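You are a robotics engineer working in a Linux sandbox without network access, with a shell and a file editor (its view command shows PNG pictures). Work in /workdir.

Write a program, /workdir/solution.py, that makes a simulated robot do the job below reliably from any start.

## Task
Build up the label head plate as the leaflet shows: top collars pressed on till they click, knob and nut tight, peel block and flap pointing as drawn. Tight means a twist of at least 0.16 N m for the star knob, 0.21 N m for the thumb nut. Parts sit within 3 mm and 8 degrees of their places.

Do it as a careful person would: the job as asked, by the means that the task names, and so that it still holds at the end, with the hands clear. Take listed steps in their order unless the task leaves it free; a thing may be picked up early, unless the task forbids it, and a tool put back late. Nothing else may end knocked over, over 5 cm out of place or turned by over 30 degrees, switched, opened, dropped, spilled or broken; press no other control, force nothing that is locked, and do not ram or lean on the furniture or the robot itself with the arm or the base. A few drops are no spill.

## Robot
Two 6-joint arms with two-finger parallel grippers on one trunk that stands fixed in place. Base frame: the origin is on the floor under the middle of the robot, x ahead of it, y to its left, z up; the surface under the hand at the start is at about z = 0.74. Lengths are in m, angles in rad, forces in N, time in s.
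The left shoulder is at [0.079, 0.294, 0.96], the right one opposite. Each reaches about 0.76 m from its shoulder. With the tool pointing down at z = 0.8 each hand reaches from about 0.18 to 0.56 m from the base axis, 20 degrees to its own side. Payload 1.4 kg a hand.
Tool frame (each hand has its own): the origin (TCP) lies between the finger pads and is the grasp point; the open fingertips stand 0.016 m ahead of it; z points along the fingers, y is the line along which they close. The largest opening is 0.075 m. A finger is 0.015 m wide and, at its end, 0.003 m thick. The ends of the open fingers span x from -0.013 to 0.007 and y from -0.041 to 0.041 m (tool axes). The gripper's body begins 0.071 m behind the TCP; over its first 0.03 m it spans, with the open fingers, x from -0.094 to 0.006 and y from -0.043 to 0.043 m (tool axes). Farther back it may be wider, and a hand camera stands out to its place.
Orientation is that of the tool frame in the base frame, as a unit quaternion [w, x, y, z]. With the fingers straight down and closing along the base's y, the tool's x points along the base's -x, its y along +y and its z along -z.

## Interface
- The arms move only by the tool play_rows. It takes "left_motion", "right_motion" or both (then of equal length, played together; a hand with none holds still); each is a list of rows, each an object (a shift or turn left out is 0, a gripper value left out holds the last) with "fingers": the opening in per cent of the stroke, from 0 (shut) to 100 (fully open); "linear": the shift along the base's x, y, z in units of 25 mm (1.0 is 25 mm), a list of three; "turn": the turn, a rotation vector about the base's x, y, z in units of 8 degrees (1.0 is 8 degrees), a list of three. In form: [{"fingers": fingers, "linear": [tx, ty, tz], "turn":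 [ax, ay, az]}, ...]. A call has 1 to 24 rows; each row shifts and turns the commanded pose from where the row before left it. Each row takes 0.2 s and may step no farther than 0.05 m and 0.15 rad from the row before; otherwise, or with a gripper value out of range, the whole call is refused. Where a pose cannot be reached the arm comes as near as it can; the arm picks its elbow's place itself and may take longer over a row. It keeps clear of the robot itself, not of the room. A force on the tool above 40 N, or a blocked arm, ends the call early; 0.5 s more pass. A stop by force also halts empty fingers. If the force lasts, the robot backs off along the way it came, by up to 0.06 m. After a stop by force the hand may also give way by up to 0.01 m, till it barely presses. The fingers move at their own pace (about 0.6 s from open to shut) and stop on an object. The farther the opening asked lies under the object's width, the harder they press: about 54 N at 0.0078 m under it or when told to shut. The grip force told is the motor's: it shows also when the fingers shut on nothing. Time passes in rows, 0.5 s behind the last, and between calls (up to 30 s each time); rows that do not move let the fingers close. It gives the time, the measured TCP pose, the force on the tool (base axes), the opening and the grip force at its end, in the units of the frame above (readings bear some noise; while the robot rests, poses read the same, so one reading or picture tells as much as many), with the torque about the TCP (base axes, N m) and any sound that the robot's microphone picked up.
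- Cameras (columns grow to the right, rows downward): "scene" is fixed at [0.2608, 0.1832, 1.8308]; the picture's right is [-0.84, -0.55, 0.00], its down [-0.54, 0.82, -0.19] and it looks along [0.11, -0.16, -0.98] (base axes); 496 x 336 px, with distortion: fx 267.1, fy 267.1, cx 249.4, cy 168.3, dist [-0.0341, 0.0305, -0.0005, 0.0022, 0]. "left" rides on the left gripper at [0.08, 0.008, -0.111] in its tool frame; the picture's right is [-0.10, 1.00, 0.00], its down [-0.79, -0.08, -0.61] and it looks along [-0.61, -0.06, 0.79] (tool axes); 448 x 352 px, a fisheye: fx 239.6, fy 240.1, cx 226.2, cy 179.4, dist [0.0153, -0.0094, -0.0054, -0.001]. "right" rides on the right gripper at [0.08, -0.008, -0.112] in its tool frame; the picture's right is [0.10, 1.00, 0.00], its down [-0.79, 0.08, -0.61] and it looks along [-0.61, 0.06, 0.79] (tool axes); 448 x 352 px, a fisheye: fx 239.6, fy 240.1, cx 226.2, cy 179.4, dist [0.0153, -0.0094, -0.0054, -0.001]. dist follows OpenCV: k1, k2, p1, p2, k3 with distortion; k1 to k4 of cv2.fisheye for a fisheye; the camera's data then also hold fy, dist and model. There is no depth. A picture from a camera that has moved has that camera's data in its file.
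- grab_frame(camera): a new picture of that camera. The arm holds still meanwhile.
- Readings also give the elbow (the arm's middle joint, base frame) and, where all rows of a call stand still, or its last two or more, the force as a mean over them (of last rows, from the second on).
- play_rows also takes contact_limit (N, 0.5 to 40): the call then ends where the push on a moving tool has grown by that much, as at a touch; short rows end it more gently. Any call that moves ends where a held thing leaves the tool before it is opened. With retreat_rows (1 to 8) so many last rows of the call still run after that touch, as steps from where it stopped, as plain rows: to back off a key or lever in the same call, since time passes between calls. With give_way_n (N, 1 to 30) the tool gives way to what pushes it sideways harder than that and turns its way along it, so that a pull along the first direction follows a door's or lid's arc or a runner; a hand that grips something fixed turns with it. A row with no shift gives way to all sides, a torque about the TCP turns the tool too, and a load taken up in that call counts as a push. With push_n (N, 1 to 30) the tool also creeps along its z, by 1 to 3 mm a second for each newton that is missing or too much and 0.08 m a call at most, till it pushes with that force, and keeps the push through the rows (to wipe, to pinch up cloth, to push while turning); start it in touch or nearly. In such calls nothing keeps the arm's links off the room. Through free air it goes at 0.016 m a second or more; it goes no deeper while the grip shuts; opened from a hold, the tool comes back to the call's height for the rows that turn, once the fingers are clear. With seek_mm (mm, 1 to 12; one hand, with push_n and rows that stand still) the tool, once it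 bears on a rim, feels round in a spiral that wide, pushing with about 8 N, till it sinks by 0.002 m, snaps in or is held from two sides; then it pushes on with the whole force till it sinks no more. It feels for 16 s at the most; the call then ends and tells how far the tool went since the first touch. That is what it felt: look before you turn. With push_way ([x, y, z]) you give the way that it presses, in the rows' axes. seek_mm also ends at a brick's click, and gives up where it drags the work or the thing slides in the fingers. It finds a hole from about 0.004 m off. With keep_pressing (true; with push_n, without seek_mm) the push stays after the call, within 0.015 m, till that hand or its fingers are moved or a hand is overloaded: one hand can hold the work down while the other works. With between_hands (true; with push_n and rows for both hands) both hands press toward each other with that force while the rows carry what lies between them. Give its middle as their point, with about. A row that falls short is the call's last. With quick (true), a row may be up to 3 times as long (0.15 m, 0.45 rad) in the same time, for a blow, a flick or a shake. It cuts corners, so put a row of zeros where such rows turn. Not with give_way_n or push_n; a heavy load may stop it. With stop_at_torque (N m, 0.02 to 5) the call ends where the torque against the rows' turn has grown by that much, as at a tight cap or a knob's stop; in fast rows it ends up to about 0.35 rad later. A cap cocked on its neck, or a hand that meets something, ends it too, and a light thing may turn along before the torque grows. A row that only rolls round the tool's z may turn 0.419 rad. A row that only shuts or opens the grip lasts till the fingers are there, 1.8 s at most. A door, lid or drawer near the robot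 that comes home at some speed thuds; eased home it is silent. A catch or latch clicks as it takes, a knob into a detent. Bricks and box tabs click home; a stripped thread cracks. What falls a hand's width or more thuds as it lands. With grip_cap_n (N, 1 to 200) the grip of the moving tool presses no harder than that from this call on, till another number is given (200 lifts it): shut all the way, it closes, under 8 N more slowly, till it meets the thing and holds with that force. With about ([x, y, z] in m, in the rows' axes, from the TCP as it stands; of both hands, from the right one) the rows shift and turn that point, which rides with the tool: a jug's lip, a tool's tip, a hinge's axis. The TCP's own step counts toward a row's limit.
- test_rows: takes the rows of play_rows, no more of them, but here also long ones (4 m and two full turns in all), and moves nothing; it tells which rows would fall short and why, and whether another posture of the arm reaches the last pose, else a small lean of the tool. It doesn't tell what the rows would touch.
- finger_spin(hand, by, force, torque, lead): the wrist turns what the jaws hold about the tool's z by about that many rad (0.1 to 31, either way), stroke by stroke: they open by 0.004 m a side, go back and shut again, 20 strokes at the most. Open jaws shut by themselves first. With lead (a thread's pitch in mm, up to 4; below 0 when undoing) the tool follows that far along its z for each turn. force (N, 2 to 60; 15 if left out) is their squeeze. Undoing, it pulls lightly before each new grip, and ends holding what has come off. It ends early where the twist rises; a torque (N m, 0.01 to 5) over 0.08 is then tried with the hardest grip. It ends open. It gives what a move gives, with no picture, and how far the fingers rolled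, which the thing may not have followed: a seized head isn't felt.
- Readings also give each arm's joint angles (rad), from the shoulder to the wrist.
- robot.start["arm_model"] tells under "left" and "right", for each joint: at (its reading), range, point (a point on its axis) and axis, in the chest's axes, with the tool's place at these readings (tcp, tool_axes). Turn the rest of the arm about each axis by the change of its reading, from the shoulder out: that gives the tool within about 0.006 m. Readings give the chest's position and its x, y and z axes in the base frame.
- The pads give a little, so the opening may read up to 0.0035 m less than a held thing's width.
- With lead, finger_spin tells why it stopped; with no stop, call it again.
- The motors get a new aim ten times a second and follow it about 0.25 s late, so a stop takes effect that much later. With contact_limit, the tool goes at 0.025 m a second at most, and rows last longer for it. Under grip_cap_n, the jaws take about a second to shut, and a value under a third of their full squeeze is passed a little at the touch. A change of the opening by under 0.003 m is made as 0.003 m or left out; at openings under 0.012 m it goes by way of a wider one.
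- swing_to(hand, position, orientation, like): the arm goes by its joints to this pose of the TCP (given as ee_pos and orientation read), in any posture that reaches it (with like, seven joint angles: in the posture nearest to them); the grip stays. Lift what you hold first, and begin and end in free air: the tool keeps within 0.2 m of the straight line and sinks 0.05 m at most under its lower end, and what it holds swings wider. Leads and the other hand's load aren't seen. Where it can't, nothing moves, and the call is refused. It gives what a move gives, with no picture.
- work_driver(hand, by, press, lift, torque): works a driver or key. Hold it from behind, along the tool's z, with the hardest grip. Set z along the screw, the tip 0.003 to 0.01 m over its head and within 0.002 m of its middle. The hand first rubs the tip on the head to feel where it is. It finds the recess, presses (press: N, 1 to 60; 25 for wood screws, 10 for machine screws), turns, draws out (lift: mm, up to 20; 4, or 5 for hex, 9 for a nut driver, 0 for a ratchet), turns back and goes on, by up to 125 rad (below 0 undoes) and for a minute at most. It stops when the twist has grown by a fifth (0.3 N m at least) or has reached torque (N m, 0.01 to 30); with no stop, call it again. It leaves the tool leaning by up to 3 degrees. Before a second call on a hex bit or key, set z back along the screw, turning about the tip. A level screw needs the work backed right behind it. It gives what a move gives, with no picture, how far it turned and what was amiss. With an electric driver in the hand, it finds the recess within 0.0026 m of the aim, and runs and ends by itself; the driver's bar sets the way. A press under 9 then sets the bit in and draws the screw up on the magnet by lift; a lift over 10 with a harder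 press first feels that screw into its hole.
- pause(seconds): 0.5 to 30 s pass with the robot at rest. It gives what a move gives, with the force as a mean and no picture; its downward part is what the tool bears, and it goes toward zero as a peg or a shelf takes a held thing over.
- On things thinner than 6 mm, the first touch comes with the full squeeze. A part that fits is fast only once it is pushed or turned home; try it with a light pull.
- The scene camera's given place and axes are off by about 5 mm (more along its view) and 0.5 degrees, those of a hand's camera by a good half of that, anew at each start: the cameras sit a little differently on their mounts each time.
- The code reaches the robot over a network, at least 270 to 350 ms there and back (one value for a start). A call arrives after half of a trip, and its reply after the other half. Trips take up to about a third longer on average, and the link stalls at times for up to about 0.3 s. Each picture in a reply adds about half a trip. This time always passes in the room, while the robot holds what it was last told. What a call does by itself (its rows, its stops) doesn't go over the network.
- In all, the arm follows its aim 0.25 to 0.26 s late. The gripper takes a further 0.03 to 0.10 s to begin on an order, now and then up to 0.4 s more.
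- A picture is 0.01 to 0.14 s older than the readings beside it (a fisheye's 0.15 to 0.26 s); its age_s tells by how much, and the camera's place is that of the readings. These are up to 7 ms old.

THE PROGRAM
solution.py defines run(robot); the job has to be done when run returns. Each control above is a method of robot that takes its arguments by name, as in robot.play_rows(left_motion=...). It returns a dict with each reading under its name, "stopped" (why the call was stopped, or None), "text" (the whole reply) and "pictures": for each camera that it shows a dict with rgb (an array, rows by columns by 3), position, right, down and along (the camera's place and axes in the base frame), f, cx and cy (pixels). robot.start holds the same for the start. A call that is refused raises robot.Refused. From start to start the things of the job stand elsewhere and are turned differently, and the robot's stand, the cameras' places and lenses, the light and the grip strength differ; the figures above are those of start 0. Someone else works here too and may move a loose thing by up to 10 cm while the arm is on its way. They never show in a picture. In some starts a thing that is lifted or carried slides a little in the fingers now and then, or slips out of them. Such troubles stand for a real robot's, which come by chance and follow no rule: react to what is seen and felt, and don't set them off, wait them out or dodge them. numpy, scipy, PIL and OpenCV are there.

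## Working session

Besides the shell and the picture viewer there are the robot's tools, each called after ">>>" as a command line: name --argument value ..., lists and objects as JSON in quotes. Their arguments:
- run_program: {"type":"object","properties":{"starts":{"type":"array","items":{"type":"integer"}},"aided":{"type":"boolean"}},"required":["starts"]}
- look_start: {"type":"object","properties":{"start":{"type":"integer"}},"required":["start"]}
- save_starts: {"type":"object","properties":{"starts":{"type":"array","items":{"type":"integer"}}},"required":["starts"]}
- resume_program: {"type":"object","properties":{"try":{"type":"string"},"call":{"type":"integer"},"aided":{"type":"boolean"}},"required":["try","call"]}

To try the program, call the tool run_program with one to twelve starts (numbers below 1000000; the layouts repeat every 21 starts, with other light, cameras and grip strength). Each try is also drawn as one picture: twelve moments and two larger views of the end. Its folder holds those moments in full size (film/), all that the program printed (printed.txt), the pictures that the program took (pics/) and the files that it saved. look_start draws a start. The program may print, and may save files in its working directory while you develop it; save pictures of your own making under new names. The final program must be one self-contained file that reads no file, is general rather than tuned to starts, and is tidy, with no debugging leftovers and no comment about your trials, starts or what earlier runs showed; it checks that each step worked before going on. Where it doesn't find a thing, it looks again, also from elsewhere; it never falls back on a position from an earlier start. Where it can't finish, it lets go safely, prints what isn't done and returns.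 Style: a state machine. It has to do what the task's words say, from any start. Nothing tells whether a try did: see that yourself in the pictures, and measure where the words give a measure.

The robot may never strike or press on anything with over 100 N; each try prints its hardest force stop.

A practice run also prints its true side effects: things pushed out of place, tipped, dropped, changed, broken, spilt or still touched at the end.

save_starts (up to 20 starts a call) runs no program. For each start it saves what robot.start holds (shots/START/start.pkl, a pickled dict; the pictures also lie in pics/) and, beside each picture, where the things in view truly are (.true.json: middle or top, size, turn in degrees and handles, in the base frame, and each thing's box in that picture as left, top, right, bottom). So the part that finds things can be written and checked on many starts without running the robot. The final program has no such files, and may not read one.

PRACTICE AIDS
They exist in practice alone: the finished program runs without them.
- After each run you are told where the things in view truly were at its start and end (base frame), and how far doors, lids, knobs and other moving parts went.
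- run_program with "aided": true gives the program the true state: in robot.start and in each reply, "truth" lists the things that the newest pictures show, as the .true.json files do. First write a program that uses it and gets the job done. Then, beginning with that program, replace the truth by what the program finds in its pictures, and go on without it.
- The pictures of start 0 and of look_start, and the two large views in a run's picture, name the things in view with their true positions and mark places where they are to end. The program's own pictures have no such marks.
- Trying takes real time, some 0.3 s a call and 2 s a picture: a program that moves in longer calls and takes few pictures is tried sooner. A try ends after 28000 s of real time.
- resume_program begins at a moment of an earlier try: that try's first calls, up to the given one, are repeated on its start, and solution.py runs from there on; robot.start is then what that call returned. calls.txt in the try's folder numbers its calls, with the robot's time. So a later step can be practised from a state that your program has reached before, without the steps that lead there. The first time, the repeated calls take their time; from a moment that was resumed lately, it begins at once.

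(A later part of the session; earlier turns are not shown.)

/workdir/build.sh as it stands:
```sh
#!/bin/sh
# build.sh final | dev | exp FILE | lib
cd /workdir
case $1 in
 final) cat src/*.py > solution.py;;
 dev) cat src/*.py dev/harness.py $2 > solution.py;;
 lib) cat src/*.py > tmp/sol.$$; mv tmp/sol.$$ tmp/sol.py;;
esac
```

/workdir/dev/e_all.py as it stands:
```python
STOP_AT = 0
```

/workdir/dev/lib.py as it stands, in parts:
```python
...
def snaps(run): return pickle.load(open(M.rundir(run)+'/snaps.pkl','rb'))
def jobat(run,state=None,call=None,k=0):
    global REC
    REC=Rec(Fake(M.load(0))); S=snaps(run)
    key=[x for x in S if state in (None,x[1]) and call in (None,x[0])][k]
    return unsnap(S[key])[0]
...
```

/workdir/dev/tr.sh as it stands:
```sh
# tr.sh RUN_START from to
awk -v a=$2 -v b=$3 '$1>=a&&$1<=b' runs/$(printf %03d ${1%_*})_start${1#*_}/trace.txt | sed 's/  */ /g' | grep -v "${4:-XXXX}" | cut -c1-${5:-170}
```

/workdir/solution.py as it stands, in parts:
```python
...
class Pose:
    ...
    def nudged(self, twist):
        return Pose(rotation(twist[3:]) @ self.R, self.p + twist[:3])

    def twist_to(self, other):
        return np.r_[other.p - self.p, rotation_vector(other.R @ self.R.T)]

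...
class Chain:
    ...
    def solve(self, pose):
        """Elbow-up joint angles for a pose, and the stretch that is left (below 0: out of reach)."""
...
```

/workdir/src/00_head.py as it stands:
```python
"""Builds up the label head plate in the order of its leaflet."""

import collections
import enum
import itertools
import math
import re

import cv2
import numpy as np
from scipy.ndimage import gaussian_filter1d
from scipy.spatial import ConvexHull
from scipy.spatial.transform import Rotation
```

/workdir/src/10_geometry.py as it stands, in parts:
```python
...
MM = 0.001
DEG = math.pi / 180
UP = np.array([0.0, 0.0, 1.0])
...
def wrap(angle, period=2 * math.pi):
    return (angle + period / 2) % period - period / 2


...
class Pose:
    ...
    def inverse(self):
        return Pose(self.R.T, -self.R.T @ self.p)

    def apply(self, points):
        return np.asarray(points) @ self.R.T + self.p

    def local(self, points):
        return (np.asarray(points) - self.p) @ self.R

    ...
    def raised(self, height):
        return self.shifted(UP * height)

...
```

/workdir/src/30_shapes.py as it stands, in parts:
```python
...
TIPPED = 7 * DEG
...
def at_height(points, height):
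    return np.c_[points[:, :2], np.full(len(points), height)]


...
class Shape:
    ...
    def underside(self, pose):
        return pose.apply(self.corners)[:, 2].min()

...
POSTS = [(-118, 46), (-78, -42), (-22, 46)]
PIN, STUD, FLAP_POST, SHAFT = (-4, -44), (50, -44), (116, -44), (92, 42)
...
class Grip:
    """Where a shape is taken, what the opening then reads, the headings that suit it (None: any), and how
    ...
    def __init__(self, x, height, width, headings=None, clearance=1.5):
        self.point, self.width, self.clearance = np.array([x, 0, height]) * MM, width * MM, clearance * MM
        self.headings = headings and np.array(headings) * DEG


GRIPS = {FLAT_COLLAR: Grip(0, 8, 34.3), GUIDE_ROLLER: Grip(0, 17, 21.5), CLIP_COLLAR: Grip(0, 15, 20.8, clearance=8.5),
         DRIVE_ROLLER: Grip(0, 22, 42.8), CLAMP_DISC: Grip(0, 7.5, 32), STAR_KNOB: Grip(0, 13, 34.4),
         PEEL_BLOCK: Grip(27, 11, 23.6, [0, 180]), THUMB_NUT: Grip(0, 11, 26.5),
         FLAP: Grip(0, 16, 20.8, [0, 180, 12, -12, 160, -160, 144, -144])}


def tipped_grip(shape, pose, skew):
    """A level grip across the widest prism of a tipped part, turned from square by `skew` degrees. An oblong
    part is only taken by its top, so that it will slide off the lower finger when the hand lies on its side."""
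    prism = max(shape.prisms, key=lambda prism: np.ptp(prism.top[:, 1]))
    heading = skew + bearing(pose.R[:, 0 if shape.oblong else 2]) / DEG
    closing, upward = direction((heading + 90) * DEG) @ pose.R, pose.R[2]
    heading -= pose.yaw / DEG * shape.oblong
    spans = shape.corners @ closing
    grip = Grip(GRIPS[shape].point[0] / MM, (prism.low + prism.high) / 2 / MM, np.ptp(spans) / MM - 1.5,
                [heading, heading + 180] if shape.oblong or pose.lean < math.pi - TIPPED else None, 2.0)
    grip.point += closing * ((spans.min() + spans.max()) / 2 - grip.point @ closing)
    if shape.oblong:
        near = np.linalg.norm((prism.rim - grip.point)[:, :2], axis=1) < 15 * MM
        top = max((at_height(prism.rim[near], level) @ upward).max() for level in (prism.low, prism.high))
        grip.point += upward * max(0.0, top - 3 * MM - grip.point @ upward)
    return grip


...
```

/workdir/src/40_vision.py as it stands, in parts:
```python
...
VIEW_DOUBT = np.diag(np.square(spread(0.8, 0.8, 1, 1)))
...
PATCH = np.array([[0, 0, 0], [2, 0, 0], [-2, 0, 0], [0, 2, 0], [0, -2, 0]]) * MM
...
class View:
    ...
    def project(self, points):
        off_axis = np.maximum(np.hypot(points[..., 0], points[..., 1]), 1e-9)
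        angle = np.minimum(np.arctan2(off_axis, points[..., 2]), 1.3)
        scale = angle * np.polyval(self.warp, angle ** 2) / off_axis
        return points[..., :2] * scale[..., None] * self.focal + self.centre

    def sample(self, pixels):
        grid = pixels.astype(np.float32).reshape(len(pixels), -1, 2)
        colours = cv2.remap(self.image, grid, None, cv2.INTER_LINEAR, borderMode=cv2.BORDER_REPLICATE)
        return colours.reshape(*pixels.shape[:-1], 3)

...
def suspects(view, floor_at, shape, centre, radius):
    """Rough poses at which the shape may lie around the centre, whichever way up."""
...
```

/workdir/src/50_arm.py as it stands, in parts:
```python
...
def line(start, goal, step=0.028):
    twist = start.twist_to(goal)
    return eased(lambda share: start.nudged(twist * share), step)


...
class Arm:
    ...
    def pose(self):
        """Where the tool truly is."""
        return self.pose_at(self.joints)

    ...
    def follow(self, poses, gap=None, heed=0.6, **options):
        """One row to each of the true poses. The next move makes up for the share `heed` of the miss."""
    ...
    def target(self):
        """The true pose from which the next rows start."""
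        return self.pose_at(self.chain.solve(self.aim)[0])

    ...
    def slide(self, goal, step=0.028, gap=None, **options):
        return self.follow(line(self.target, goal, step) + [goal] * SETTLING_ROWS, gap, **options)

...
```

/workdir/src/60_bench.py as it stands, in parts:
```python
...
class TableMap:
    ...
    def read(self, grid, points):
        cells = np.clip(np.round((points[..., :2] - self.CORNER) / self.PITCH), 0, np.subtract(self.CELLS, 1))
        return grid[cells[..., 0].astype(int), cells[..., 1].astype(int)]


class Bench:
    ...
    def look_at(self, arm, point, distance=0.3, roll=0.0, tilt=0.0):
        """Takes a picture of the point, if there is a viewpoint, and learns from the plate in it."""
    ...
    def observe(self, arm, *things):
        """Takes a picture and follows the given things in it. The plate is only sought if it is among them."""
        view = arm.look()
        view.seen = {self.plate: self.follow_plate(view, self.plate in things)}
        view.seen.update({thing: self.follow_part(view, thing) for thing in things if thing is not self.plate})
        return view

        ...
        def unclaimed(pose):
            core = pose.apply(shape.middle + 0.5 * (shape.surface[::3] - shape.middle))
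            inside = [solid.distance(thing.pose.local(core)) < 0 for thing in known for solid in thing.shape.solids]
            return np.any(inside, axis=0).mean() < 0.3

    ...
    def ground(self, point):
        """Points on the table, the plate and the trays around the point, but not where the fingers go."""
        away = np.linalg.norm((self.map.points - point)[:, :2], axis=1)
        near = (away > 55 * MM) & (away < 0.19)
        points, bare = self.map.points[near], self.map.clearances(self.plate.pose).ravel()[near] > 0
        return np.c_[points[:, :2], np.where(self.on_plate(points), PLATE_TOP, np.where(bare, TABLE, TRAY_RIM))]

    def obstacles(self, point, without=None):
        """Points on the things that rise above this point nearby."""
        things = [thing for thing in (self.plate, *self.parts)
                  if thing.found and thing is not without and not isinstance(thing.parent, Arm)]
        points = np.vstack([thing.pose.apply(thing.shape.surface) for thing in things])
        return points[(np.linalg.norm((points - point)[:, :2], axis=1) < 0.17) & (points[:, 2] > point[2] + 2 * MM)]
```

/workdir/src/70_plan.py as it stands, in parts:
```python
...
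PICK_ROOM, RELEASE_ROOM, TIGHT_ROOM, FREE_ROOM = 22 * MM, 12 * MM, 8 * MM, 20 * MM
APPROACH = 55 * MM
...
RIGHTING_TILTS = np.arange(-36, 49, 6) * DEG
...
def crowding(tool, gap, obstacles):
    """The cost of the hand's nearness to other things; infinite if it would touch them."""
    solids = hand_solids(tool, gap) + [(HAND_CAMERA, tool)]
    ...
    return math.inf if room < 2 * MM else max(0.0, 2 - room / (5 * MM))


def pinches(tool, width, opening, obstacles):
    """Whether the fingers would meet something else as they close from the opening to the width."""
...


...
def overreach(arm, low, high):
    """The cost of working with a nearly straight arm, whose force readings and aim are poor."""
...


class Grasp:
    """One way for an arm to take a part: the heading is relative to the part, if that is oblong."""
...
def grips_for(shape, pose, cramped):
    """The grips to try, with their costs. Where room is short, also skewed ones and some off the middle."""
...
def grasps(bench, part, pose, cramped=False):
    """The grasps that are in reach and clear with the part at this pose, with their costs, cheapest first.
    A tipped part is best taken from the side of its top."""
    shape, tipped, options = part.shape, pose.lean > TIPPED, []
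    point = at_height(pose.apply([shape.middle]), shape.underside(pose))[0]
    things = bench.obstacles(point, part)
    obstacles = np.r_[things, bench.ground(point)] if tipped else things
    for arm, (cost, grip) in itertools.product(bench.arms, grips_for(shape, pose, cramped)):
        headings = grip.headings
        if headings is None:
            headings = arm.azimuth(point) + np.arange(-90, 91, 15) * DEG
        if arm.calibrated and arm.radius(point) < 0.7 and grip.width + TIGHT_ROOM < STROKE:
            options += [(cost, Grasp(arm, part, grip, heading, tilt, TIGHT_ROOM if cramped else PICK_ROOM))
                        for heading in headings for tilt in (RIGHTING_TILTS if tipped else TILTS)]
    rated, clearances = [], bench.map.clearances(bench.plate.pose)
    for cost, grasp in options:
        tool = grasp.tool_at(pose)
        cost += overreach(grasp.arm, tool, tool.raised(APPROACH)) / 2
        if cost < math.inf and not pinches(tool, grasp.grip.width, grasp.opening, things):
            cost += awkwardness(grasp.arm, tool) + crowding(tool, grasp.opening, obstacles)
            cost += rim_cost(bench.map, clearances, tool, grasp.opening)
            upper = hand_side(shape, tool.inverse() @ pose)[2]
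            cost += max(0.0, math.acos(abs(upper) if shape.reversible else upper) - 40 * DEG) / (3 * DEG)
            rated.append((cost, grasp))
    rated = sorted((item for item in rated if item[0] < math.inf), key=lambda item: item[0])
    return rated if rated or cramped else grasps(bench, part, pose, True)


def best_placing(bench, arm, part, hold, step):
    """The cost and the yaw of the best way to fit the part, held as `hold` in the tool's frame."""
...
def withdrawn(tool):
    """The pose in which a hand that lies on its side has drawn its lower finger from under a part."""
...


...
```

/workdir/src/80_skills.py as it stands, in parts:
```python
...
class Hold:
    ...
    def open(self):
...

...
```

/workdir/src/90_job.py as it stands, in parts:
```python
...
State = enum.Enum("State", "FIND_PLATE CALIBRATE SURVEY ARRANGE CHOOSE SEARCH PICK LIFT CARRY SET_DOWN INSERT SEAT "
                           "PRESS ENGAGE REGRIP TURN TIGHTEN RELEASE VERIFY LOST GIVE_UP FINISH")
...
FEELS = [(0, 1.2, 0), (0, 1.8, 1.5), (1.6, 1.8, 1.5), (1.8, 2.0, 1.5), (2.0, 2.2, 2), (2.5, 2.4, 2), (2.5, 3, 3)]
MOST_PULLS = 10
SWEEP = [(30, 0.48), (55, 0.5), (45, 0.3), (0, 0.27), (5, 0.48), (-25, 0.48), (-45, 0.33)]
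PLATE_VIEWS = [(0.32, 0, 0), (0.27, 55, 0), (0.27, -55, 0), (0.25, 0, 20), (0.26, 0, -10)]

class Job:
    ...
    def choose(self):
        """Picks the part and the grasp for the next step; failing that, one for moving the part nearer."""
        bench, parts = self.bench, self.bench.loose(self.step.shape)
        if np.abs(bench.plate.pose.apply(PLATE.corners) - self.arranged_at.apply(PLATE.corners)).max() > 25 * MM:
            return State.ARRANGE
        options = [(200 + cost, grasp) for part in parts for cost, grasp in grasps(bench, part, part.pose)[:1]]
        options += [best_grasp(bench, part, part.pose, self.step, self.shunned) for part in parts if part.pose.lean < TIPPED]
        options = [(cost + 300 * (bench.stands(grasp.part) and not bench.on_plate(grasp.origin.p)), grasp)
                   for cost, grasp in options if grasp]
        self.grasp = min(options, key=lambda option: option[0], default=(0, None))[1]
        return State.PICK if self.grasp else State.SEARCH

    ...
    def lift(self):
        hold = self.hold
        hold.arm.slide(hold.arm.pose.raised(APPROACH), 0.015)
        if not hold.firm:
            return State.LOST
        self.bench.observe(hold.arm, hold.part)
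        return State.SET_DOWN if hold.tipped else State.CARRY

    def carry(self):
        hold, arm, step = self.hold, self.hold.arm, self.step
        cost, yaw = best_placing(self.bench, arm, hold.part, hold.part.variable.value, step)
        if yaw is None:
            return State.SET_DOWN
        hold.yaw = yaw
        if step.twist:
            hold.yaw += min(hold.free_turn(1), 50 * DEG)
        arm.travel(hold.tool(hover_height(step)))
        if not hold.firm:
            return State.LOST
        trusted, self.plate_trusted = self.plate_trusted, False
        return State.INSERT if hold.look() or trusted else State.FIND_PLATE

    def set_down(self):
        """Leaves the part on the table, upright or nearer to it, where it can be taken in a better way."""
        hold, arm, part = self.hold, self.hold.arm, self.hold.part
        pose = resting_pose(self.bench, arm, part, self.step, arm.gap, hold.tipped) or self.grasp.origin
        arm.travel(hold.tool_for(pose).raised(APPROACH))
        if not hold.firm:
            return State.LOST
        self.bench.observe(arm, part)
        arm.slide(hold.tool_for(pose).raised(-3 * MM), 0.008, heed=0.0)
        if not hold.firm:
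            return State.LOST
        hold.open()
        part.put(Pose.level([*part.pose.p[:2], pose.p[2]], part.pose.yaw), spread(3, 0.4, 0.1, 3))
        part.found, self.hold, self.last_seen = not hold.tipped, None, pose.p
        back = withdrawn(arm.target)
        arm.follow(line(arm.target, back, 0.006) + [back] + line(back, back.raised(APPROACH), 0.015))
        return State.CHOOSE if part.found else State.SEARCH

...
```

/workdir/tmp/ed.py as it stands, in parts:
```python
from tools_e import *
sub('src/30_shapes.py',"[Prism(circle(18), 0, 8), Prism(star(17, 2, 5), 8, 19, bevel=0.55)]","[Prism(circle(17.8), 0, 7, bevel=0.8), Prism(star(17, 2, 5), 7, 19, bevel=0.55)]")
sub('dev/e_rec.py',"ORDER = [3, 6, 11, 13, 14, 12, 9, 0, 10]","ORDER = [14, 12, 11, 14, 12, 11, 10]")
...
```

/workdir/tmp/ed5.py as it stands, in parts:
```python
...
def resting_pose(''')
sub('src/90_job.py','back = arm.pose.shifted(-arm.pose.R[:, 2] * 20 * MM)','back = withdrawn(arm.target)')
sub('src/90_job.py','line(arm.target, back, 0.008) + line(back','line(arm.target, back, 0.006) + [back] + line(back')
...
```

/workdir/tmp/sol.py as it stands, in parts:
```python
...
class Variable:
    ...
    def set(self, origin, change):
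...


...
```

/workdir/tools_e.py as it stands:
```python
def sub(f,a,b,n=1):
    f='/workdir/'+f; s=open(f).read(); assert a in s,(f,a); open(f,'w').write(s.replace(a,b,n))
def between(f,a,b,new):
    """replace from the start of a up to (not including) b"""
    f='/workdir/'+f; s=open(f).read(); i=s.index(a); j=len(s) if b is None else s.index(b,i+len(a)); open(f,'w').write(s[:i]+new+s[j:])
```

```bash
cd /workdir && python - <<'EOF'
from tools_e import *
sub('src/00_head.py','import collections\n','import collections\nimport copy\n')
f='src/30_shapes.py'
sub(f,'''        self.headings = headings and np.array(headings) * DEG
''','''        self.headings = headings and np.array(headings) * DEG

    def moved(self, shift):
        """The same grip, `shift` mm farther along the part."""
        grip = copy.copy(self)
        grip.point = self.point + [shift * MM, 0, 0]
        return grip
''')
sub(f,'def tipped_grip(shape, pose, skew):','def tipped_grip(shape, pose, skew, shift):')
sub(f,'''    grip = Grip(GRIPS[shape].point[0] / MM, (prism.low + prism.high) / 2 / MM, np.ptp(spans) / MM - 1.5,''',
'''    grip = Grip(GRIPS[shape].point[0] / MM + shift, (prism.low + prism.high) / 2 / MM, np.ptp(spans) / MM - 1.5,''')
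f='src/90_job.py'
sub(f,'''        hold = self.hold
        hold.arm.slide(hold.arm.pose.raised(APPROACH), 0.015)
        if not hold.firm:
            return State.LOST
        self.bench.observe(hold.arm, hold.part)
''','''        """Raises the part. If the hand hardly rises, it has caught something else too, and lets go again."""
        hold, arm, start = self.hold, self.hold.arm, self.hold.arm.pose
        arm.slide(start.raised(APPROACH), 0.015)
        if not hold.firm:
            return State.LOST
        if arm.pose.p[2] < start.p[2] + LEAST_RISE:
            arm.slide(start, 0.008, heed=0.0)
            hold.open()
            self.shunned.append(self.grasp.heading)
            return State.LOST
        self.bench.observe(arm, hold.part)
''')
sub(f,'MOST_PULLS = 10\n','MOST_PULLS = 10\nLEAST_RISE = 15 * MM\n')
sub(f,'''        back = withdrawn(arm.target)
        arm.follow(line(arm.target, back, 0.006) + [back] + line(back, back.raised(APPROACH), 0.015))
''','''        if hold.tipped:
            arm.slide(withdrawn(arm.target), 0.006, heed=0.0)
        arm.slide(arm.target.raised(APPROACH), 0.015)
''')
EOF
grep -n "shunned" src/*.py; grep -n "tipped_grip\|GRIPS\[" dev/*.py | head; cat dev/lib.py; sh dev/tr.sh 38_10 1 2000 "see|stock" 150 | grep -n "33\.\|STOPPED" | head
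```

```text
src/70_plan.py:139:def best_grasp(bench, part, pose, step, shunned=()):
src/70_plan.py:143:        cost += 1.5 * sum(abs(wrap(grasp.heading - heading, math.pi)) < 25 * DEG for heading in shunned)
src/90_job.py:33:        self.shunned = []
src/90_job.py:106:        options += [best_grasp(bench, part, part.pose, self.step, self.shunned) for part in parts if part.pose.lean < TIPPED]
src/90_job.py:154:        self.shunned.append(grasp.heading)
src/90_job.py:167:        if misses == 2 and self.bench.stands(grasp.part) and len(self.shunned) < 2:
src/90_job.py:182:            self.shunned.append(self.grasp.heading)
src/90_job.py:271:        self.shunned.append(self.grasp.heading)
src/90_job.py:342:            self.shunned, self.last_seen = [], None
import sys, os, pickle, glob, time, subprocess
sys.path[:0]=['/workdir']
import tools_m as M
exec(subprocess.check_output('cat /workdir/src/*.py'+('' if os.environ.get('BARE') else ' /workdir/dev/harness.py'),shell=True).decode())
np.set_printoptions(precision=2, suppress=True, linewidth=170)
class Fake:
    Refused=type('Refused',(Exception,),{})
    def __init__(s,start): s.start=start
SH={'label head plate':PLATE,'wipe-down flap':FLAP,**{s.name:s for s in GRIPS}}
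def tpose(t):
    sh=SH[t['name']]; y=t['yaw']*DEG; c=np.array(t['centre'],float); c[2]=PLATE_TOP if sh is PLATE else t['foot_top_z'][0]
    c-=direction(y)*{FLAP:.0193,PEEL_BLOCK:.0353}.get(sh,0)
    return Pose.level(c,y)
def setview(arm,rep):
    pic=rep['pictures'][arm.side]; arm._take_reading(camera_pose(pic)@arm.nominal_mount.inverse()); return View(arm,pic)
def overlay(rgb,items,z=3,box=None):
    im=M.up(M.gam(rgb,0.7),z).copy()
    for px,ed,st in items:
        for p,e,s in zip(px,ed,st):
            cv2.circle(im,tuple(((p+.5)*z*16-8).astype(int)),24,(255,0,0),-1,shift=4)
            if s: cv2.circle(im,tuple(((e+.5)*z*16-8).astype(int)),18,(0,255,0),-1,shift=4)
    if box is not None: x,y,w=[int(v*z) for v in box]; im=np.pad(im,((w,w),(w,w),(0,0)))[y:y+2*w,x:x+2*w]
    return im
def fitpx(f): return f.view.project(f.pose.apply(f.points)),f.edges,f.strong
def snaps(run): return pickle.load(open(M.rundir(run)+'/snaps.pkl','rb'))
def jobat(run,state=None,call=None,k=0):
    global REC
    REC=Rec(Fake(M.load(0))); S=snaps(run)
    key=[x for x in S if state in (None,x[1]) and call in (None,x[0])][k]
    return unsnap(S[key])[0]
def mapim(b,extra=()):
    m=b.map; im=np.zeros(TableMap.CELLS+(3,),np.uint8); im[m.bare]=(0,90,0)
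    im=cv2.resize(np.ascontiguousarray(im[::-1,::-1][:,30:310]),None,fx=2,fy=2,interpolation=cv2.INTER_NEAREST)
    px=lambda P:np.int32(np.c_[(.7-P[:,1])*400,(.85-P[:,0])*400])
    for pose,col in [(b.plate.pose,(255,0,0)),*extra]:
        cv2.polylines(im,[px(pose.apply(PLATE.prisms[0].top))],True,col,1)
        for p in px(pose.apply(at_height(np.array(POSTS)*MM,0))): cv2.circle(im,tuple(p),2,col,-1)
    for p in b.loose(): cv2.circle(im,tuple(px(p.pose.p[None])[0]),3,(255,255,255),-1)
    return im
66: 148 334 STOPPED stopped in row 11 (left hand): the arm was blocked; the commanded pose is now the measured one
68: 151 339 STOPPED stopped in row 15 (left hand): the arm was blocked; the commanded pose is now the measured one
314: 572 1504 PICK star knob 1 right tilt0 swing-15 [ 333.1 -560.6 744. ]
429: 789 2014 DROP peel block from [ 317.3 -133.9 858.9] to [ 288. -106. 764.] tilt 180 on plate True
446: 824 2133 close True gap33.3 [-0.7 0. 8.8]
451: 832 2151 STOPPED stopped in row 10 (left hand): the force on the tool passed its limit at 44 N (the readings are from after the stop); the commanded 
641:1217 3302 DROP clamp disc from [ 412.9 -184.5 860.6] to [ 501. -133. 744.] tilt 180 on plate False
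```

```bash
cd /workdir && python - <<'EOF'
from tools_e import *
f='src/70_plan.py'
sub(f,'''def best_grasp(bench''','''def distrust(grasp, shunned):
    """The cost of a grasp whose heading is like those that have failed."""
    return 1.5 * sum(abs(wrap(grasp.heading - heading, math.pi)) < 25 * DEG for heading in shunned)


def best_grasp(bench''')
sub(f,'''        cost += 1.5 * sum(abs(wrap(grasp.heading - heading, math.pi)) < 25 * DEG for heading in shunned)
        if''','''        cost += distrust(grasp, shunned)
        if''')
f='src/90_job.py'
between(f,'        options = [(200 + cost, grasp)','        options = [(cost + 300','''        options = [(200 + cost + distrust(grasp, self.shunned), grasp)
                   for part in parts for cost, grasp in grasps(bench, part, part.pose)]
        options += [best_grasp(bench, part, part.pose, self.step, self.shunned)
                    for part in parts if part.pose.lean < TIPPED]
''')
EOF
sh dev/tr.sh 38_10 789 835 "stock" 170
cat > tmp/t1.py <<'EOF'
exec(open('/workdir/dev/lib.py').read())
S=snaps('38_10'); print([k for k in S if 789<k[0]<830])
k=[k for k in S if 789<k[0]<830 and k[1]=='PICK'][-1]
j=jobat('38_10',k[1],k[0]); b=j.bench; p=j.grasp.part
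print((b.plate.pose.inverse()@p.pose).p*1e3,(b.plate.pose.inverse()@p.pose).yaw/DEG,p.pose.lean/DEG)
g=j.grasp; print('old',g.arm.side,g.grip.point*1e3,g.heading/DEG,g.tilt/DEG,g.opening, pinches(g.tool,g.grip.width,g.opening,b.obstacles(p.pose.p-UP*.018,p)))
t=time.time(); R=grasps(b,p,p.pose); print(time.time()-t,len(R))
for c,g in R[:6]: print(round(c,1),g.arm.side,g.grip.point*1e3,round(g.heading/DEG),round(g.tilt/DEG),g.opening)
EOF
python tmp/t1.py
```

```text
 789 2014 DROP peel block from [ 317.3 -133.9 858.9] to [ 288. -106. 764.] tilt 180 on plate True
 789 2014 LOST peel block 1 
 790 2018 SEARCH peel block 1 
 793 2022 see r plate T n147(157) q0.98 s1.1 err[ 2.4 -1.2 0.5] yaw-0.2 lean0/0
 796 2028 see r plate T n88(99) q0.98 s1.2 err[ 2.5 -1.2 0.5] yaw-0.2 lean0/0
 800 2038 see r plate T n136(145) q0.99 s2.6 err[ 2.4 -1.2 0.5] yaw-0.2 lean0/0
 800 2038 strays 3 0.87[ 290.2 -106.6 762.9] l180 0.87[ 290.1 -106.6 763. ] l180
 803 2061 see r plate T n156(164) q0.99 s0.9 err[ 2.4 -1.2 0.5] yaw-0.2 lean0/0
 806 2068 see r plate T n89(104) q0.96 s1.9 err[ 2.4 -1.2 0.5] yaw-0.2 lean0/0
 810 2077 see r plate T n139(149) q0.99 s1.3 err[ 2.4 -1.2 0.5] yaw-0.2 lean0/0
 810 2077 strays 6 0.95[ 291. -107.4 763.1] l180 0.95[ 291. -107.4 763.1] l180
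 810 2077 cpu 37
 810 2077 CHOOSE peel block 1 
 810 2077 PICK peel block 1 left tilt48 swing-58 [321.2 -88.3 772.1]
 816 2116 see l plate T n88(106) q0.95 s1.6 err[ 2.4 -1.2 0.5] yaw-0.2 lean0/0 | peel F n97 q1.00 s1.3 c1.9 err[ 3.3 -1. 17.1] yaw0.3 lean180/180
 819 2120 see l plate F n48(86) q0.85 s0.8 err[ 2.4 -1.2 0.5] yaw-0.2 lean0/0 | peel N n20 q1.00 s1.1 c1.1 err[ 3.3 -1. 17.1] yaw0.3 lean180/180
 822 2124 see l plate F n22(69) q0.82 s1.6 err[ 2.4 -1.2 0.5] yaw-0.2 lean0/0 | peel N n23 q0.79 s3.2 c0.6 err[ 3.3 -1. 17.1] yaw0.3 lean180/180
 824 2133 close True gap33.3 [-0.7 0. 8.8]
 824 2133 LIFT peel block 1 
 827 2136 see l plate F n8(81) q0.00 s0.0 err[ 6.6 -15.2 0.5] yaw2.8 lean0/2 | peel T n85 q0.52 s1.8 c0.6/n84 q0.49 s1.2 c0.7 err[11.8 -3.2 21.1] yaw-23.8 lean174/178
 827 2136 SET_DOWN peel block 1 
 831 2147 see l plate F n2(98) q0.00 s0.0 err[ -30.4 -258.2 0.5] yaw-50.2 lean0/65 | peel F n152 q0.25 s1.5 c0.1/n151 q0.28 s2.6 c0.5 err[ 5.5 9.2 -1.8] yaw-10.0 lean115/
 832 2151 STOPPED stopped in row 10 (left hand): the force on the tool passed its limit at 44 N (the readings are from after the stop); the commanded pose is now the me
 834 2156 SEARCH peel block 2 
[(790, 'SEARCH'), (810, 'CHOOSE'), (810, 'PICK'), (824, 'LIFT'), (827, 'SET_DOWN')]
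[-61.74 -14.69  16.66] -82.51046396917961 180.0
old left [26.5  -0.87  3.  ] 29.999999999999996 48.0 0.07071762239271875 False
0.24826335906982422 45
47.3 left [26.5  -0.87  3.  ] 30 48 0.07071762239271875
47.4 right [26.5  -0.87  3.  ] 210 48 0.07071762239271875
47.9 right [26.5  -0.87  3.  ] 210 42 0.07071762239271875
48.5 left [26.5  -0.87  3.  ] 30 42 0.07071762239271875
48.6 right [26.5  -0.87  3.  ] 210 36 0.07071762239271875
49.3 left [26.5  -0.87  3.  ] 30 36 0.07071762239271875
```

```bash
cd /workdir && python - <<'EOF'
from tools_e import *
f='src/70_plan.py'
sub(f,'not pinches(tool, grasp.grip.width, grasp.opening, things):','not pinches(tool, min(grasp.grip.width, GRIPS[shape].width), grasp.opening, things):')
EOF
python tmp/t1.py; cat >> tmp/t1.py <<'EOF'
import itertools
pose=p.pose; pt=at_height(pose.apply([p.shape.middle]),p.shape.underside(pose))[0]; th=b.obstacles(pt,p); ob=np.r_[th,b.ground(pt)]
print('local posts', [(pose.local(b.plate.pose.apply([*np.array(q)*MM,0]))[:2]*1e3).round() for q in [*POSTS,PIN,STUD]])
for arm,(c,grip) in itertools.product(b.arms,grips_for(p.shape,pose,True)):
    for h in grip.headings:
        s=''
        for tl in RIGHTING_TILTS:
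            g=Grasp(arm,p,grip,h,tl,TIGHT_ROOM); t=g.tool
            s+= 'R' if overreach(arm,t,t.raised(APPROACH))==math.inf else 'C' if crowding(t,g.opening,ob)==math.inf else 'P' if pinches(t,min(grip.width,23.6*MM),g.opening,th) else '.'
        if set(s)!={'R'} and grip.width<.067: print(arm.side,(grip.point*1e3).round(),round(h/DEG),round(grip.width*1e3),s)
EOF
python tmp/t1.py | tail -40
```

```text
[(790, 'SEARCH'), (810, 'CHOOSE'), (810, 'PICK'), (824, 'LIFT'), (827, 'SET_DOWN')]
[-61.74 -14.69  16.66] -82.51046396917961 180.0
old left [26.5  -0.87  3.  ] 29.999999999999996 48.0 0.07071762239271875 False
0.22614049911499023 23
49.7 right [-3. -0.  3.] 180 0 0.031000000000000028
50.1 right [-3. -0.  3.] 180 6 0.031000000000000028
50.3 right [-3. -0.  3.] 180 -6 0.031000000000000028
51.0 right [-3. -0.  3.] 180 -12 0.031000000000000028
51.0 right [-3. -0.  3.] 180 12 0.031000000000000028
51.7 right [-3. -0.  3.] 180 -18 0.031000000000000028
[(790, 'SEARCH'), (810, 'CHOOSE'), (810, 'PICK'), (824, 'LIFT'), (827, 'SET_DOWN')]
[-61.74 -14.69  16.66] -82.51046396917961 180.0
old left [26.5  -0.87  3.  ] 29.999999999999996 48.0 0.07071762239271875 False
0.2183692455291748 23
49.7 right [-3. -0.  3.] 180 0 0.031000000000000028
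50.1 right [-3. -0.  3.] 180 6 0.031000000000000028
50.3 right [-3. -0.  3.] 180 -6 0.031000000000000028
51.0 right [-3. -0.  3.] 180 -12 0.031000000000000028
51.0 right [-3. -0.  3.] 180 12 0.031000000000000028
51.7 right [-3. -0.  3.] 180 -18 0.031000000000000028
local posts [array([-67.,  48.]), array([25., 20.]), array([-55., -47.]), array([ 37., -53.]), array([  44., -107.])]
right [27. -0.  3.] 180 23 RRCCCCCCCCRRRRR
right [12. -0.  3.] 180 23 RRRCCCCCCCCRRRR
right [42. -0.  3.] 180 23 RRCCCCCCCRRRRRR
right [-3. -0.  3.] 180 23 RRR.......CCCRR
right [57. -0.  3.] 180 23 RCCCCCCCRRRRRRR
right [28. -2.  3.] 165 50 RRCPPPPPPRRRRRR
right [27. -1.  3.] 195 44 RRCPPPPPPPPPPRR
right [27. -1.  3.] 210 63 RRCPPPPPPPPPPPP
left [27. -0.  3.] 0 23 RRRRRRRCCCCCCCC
left [27. -0.  3.] 180 23 CCCCCCCCRRRRRRR
left [12. -0.  3.] 0 23 RRRRRRCCCCCCCCC
left [12. -0.  3.] 180 23 CCCCCCCCCCRRRRR
left [42. -0.  3.] 0 23 RRRRRRRCCCCCCCC
left [42. -0.  3.] 180 23 CCCCCCCRRRRRRRR
left [-3. -0.  3.] 0 23 RRRRRCCCCC....C
left [-3. -0.  3.] 180 23 ..........CRRRR
left [57. -0.  3.] 0 23 RRRRRRRR..CCCCC
left [57. -0.  3.] 180 23 CCCCCCRRRRRRRRR
left [28. -2.  3.] -15 50 RRRRRRPPPPPPPRR
left [28. -2.  3.] 165 50 RCCPPPPPRRRRRRR
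left [27. -1.  3.] 15 44 RRRRRRPPPPPPPPP
left [27. -1.  3.] 195 44 CCCPPPPPPPRRRRR
left [27. -1.  3.] 30 63 RRRRRPPPPPPPPPP
left [27. -1.  3.] 210 63 CCCRRRRRRRRRRRR
```

```bash
cd /workdir && cat > tmp/t2.py <<'EOF'
exec(open('/workdir/dev/lib.py').read())
n=0;rej=0
for s in range(105,117):
    try: S=snaps('36_%d'%s)
    except Exception as e: continue
    for k in S:
        if k[1]!='PICK': continue
        j=jobat('36_%d'%s,k[1],k[0]); g=j.grasp; p=g.part; b=j.bench; n+=1
        pt=at_height(p.pose.apply([p.shape.middle]),p.shape.underside(p.pose))[0]
        if pinches(g.tool,min(g.grip.width,GRIPS[p.shape].width),g.opening,b.obstacles(pt,p)): rej+=1; print(s,k,p.shape.name)
print(n,rej)
EOF
python tmp/t2.py; ./build.sh final; awk 'length>120{print FILENAME": "FNR": "length}' src/*.py
```

```text
0 0
src/40_vision.py: 122: 124
src/40_vision.py: 376: 123
src/60_bench.py: 224: 122
src/60_bench.py: 239: 121
src/70_plan.py: 124: 122
src/90_job.py: 339: 121
```

```bash
cd /workdir && ls runs | tail -40 | tr '\n' ' '; for x in "40_vision 122" "40_vision 376" "60_bench 224" "60_bench 239" "70_plan 124" "90_job 339"; do set -- $x; sed -n "$(($2-1)),$(($2+2))p" src/$1.py; echo ---; done
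```

```text
029_start9 030_start1 030_start11 030_start6 030_start7 031_start14 031_start15 031_start16 031_start17 031_start18 031_start19 032_start0 033_start12 033_start14 033_start3 033_start6 034_start23 034_start24 034_start26 034_start39 035_start10 035_start2 035_start5 035_start9 036_start27 036_start28 036_start30 036_start31 036_start32 036_start34 036_start35 036_start75 037_start10 037_start2 037_start5 037_start9 038_start10 038_start2 038_start3 038_start5 # Notes (dev only)
        if self.shape is PLATE and reach < 3 and shown.any():
            within, beyond = (self.view.sample(self.view.project(self.pose.apply(points + side * outward)[:, None] + PATCH))
                              .mean(axis=1) for side in (-7 * MM, 7 * MM))
            shown &= is_table(beyond) & (is_table(within) | ((beyond - within) @ PLATE_CONTRAST > 12))
---
                information = axes @ np.linalg.solve(np.eye(6) + fit.information @ fit.doubt, fit.information) @ axes.T
                pose = pose.nudged(covariance @ np.linalg.solve(covariance + VIEW_DOUBT, pose.twist_to(camera @ fit.pose)))
                covariance = np.linalg.inv(np.linalg.inv(covariance)
                                           + np.linalg.solve(np.eye(6) + information @ VIEW_DOUBT, information))
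---
        for first, view in enumerate(views[:2]):
            guesses += [(first, pose) for pose in suspects(view, self.floor_at, shape, centre, radius) if unclaimed(pose)]
        strays = []
        for first, guess in guesses:
---
        arm = min(self.arms, key=lambda arm: arm.radius(point))
        return [view for roll in (0, 62, -62) if (view := self.look_at(arm, point, distance, (roll + turn) * DEG, tilt))]

    def recover(self, step, point, turn):
---
    best = math.inf, None
    for cost, tool, yaw in sorted(((awkwardness(arm, tool), tool, yaw) for tool, yaw in tools), key=lambda item: item[0]):
        if cost < best[0]:
            cost += 1.5 * overreach(arm, tool, tool.raised(hover_height(step) - step.rest))
---
        place = bench.plate.pose.apply(step.place + UP * step.seat)
        views = itertools.chain([bench.observe(arm, bench.plate)], (bench.look_at(arm, place, 0.22, roll * DEG, 15 * DEG)
                                                      for roll in (45, -45, 0)))
        if any(view and bench.sits(view, part, step) for view in views):
---
```

```bash
cd /workdir && python - <<'EOF'
from tools_e import *
sub('src/40_vision.py','''            within, beyond = (self.view.sample(self.view.project(self.pose.apply(points + side * outward)[:, None] + PATCH))
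                              .mean(axis=1) for side in (-7 * MM, 7 * MM))
''','''            patches = (self.pose.apply(points + side * outward)[:, None] + PATCH for side in (-7 * MM, 7 * MM))
            within, beyond = (self.view.sample(self.view.project(patch)).mean(axis=1) for patch in patches)
''')
sub('src/40_vision.py','''                pose = pose.nudged(covariance @ np.linalg.solve(covariance + VIEW_DOUBT, pose.twist_to(camera @ fit.pose)))
''','''                miss = pose.twist_to(camera @ fit.pose)
                pose = pose.nudged(covariance @ np.linalg.solve(covariance + VIEW_DOUBT, miss))
''')
sub('src/60_bench.py','''            guesses += [(first, pose) for pose in suspects(view, self.floor_at, shape, centre, radius) if unclaimed(pose)]
''','''            poses = suspects(view, self.floor_at, shape, centre, radius)
            guesses += [(first, pose) for pose in poses if unclaimed(pose)]
''')
sub('src/60_bench.py','''        return [view for roll in (0, 62, -62) if (view := self.look_at(arm, point, distance, (roll + turn) * DEG, tilt))]
''','''        views = [self.look_at(arm, point, distance, (roll + turn) * DEG, tilt) for roll in (0, 62, -62)]
        return [view for view in views if view]
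''')
sub('src/70_plan.py','''    best = math.inf, None
    for cost, tool, yaw in sorted(((awkwardness(arm, tool), tool, yaw) for tool, yaw in tools), key=lambda item: item[0]):
''','''    rated = sorted(((awkwardness(arm, tool), tool, yaw) for tool, yaw in tools), key=lambda item: item[0])
    best = math.inf, None
    for cost, tool, yaw in rated:
''')
sub('src/90_job.py','''        views = itertools.chain([bench.observe(arm, bench.plate)], (bench.look_at(arm, place, 0.22, roll * DEG, 15 * DEG)
                                                      for roll in (45, -45, 0)))
''','''        from_aside = (bench.look_at(arm, place, 0.22, roll * DEG, 15 * DEG) for roll in (45, -45, 0))
        views = itertools.chain([bench.observe(arm, bench.plate)], from_aside)
''')
EOF
awk 'length>120{print FILENAME": "FNR": "length}' src/*.py
sed -i 's/range(105,117)/(27,28,30,31,32,34,35,75)/' tmp/t2.py; python tmp/t2.py
cat > tmp/unused.py <<'EOF'
import ast,re,subprocess,collections
s=subprocess.check_output('cat /workdir/src/*.py',shell=True).decode(); t=ast.parse(s)
names=collections.Counter(re.findall(r'[A-Za-z_][A-Za-z_0-9]*',s))
for n in ast.walk(t):
    if isinstance(n,(ast.FunctionDef,ast.ClassDef)) and names[n.name]<2 and names[n.name.upper()]<1 and not n.name.startswith('__'): print('def',n.name)
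    if isinstance(n,ast.Name) and isinstance(n.ctx,ast.Store) and names[n.id]<2: print('name',n.id)
    if isinstance(n,ast.Attribute) and isinstance(n.ctx,ast.Store) and names[n.attr]<2: print('attr',n.attr)
    if isinstance(n,ast.FunctionDef):
        st={x.id for x in ast.walk(n) if isinstance(x,ast.Name) and isinstance(x.ctx,ast.Store)}|{a.arg for a in n.args.args}
        ld={x.id for x in ast.walk(n) if isinstance(x,ast.Name) and isinstance(x.ctx,ast.Load)}
        u=st-ld-{'_','self','cls'}
        if u: print(n.name,u)
ld={x.attr for x in ast.walk(t) if isinstance(x,ast.Attribute) and isinstance(x.ctx,ast.Load)}
print({x.attr for x in ast.walk(t) if isinstance(x,ast.Attribute) and isinstance(x.ctx,ast.Store)}-ld)
EOF
python tmp/unused.py; ./build.sh dev dev/e_all.py; python -c "import ast;ast.parse(open('solution.py').read())"
```

```text
133 0
carry {'cost'}
set()
```

```bash
cd /workdir && python - <<'EOF'
from tools_e import *
sub('src/90_job.py','        cost, yaw = best_placing(','        _, yaw = best_placing(')
EOF
./build.sh dev dev/e_all.py
```

```text
(no output)
```

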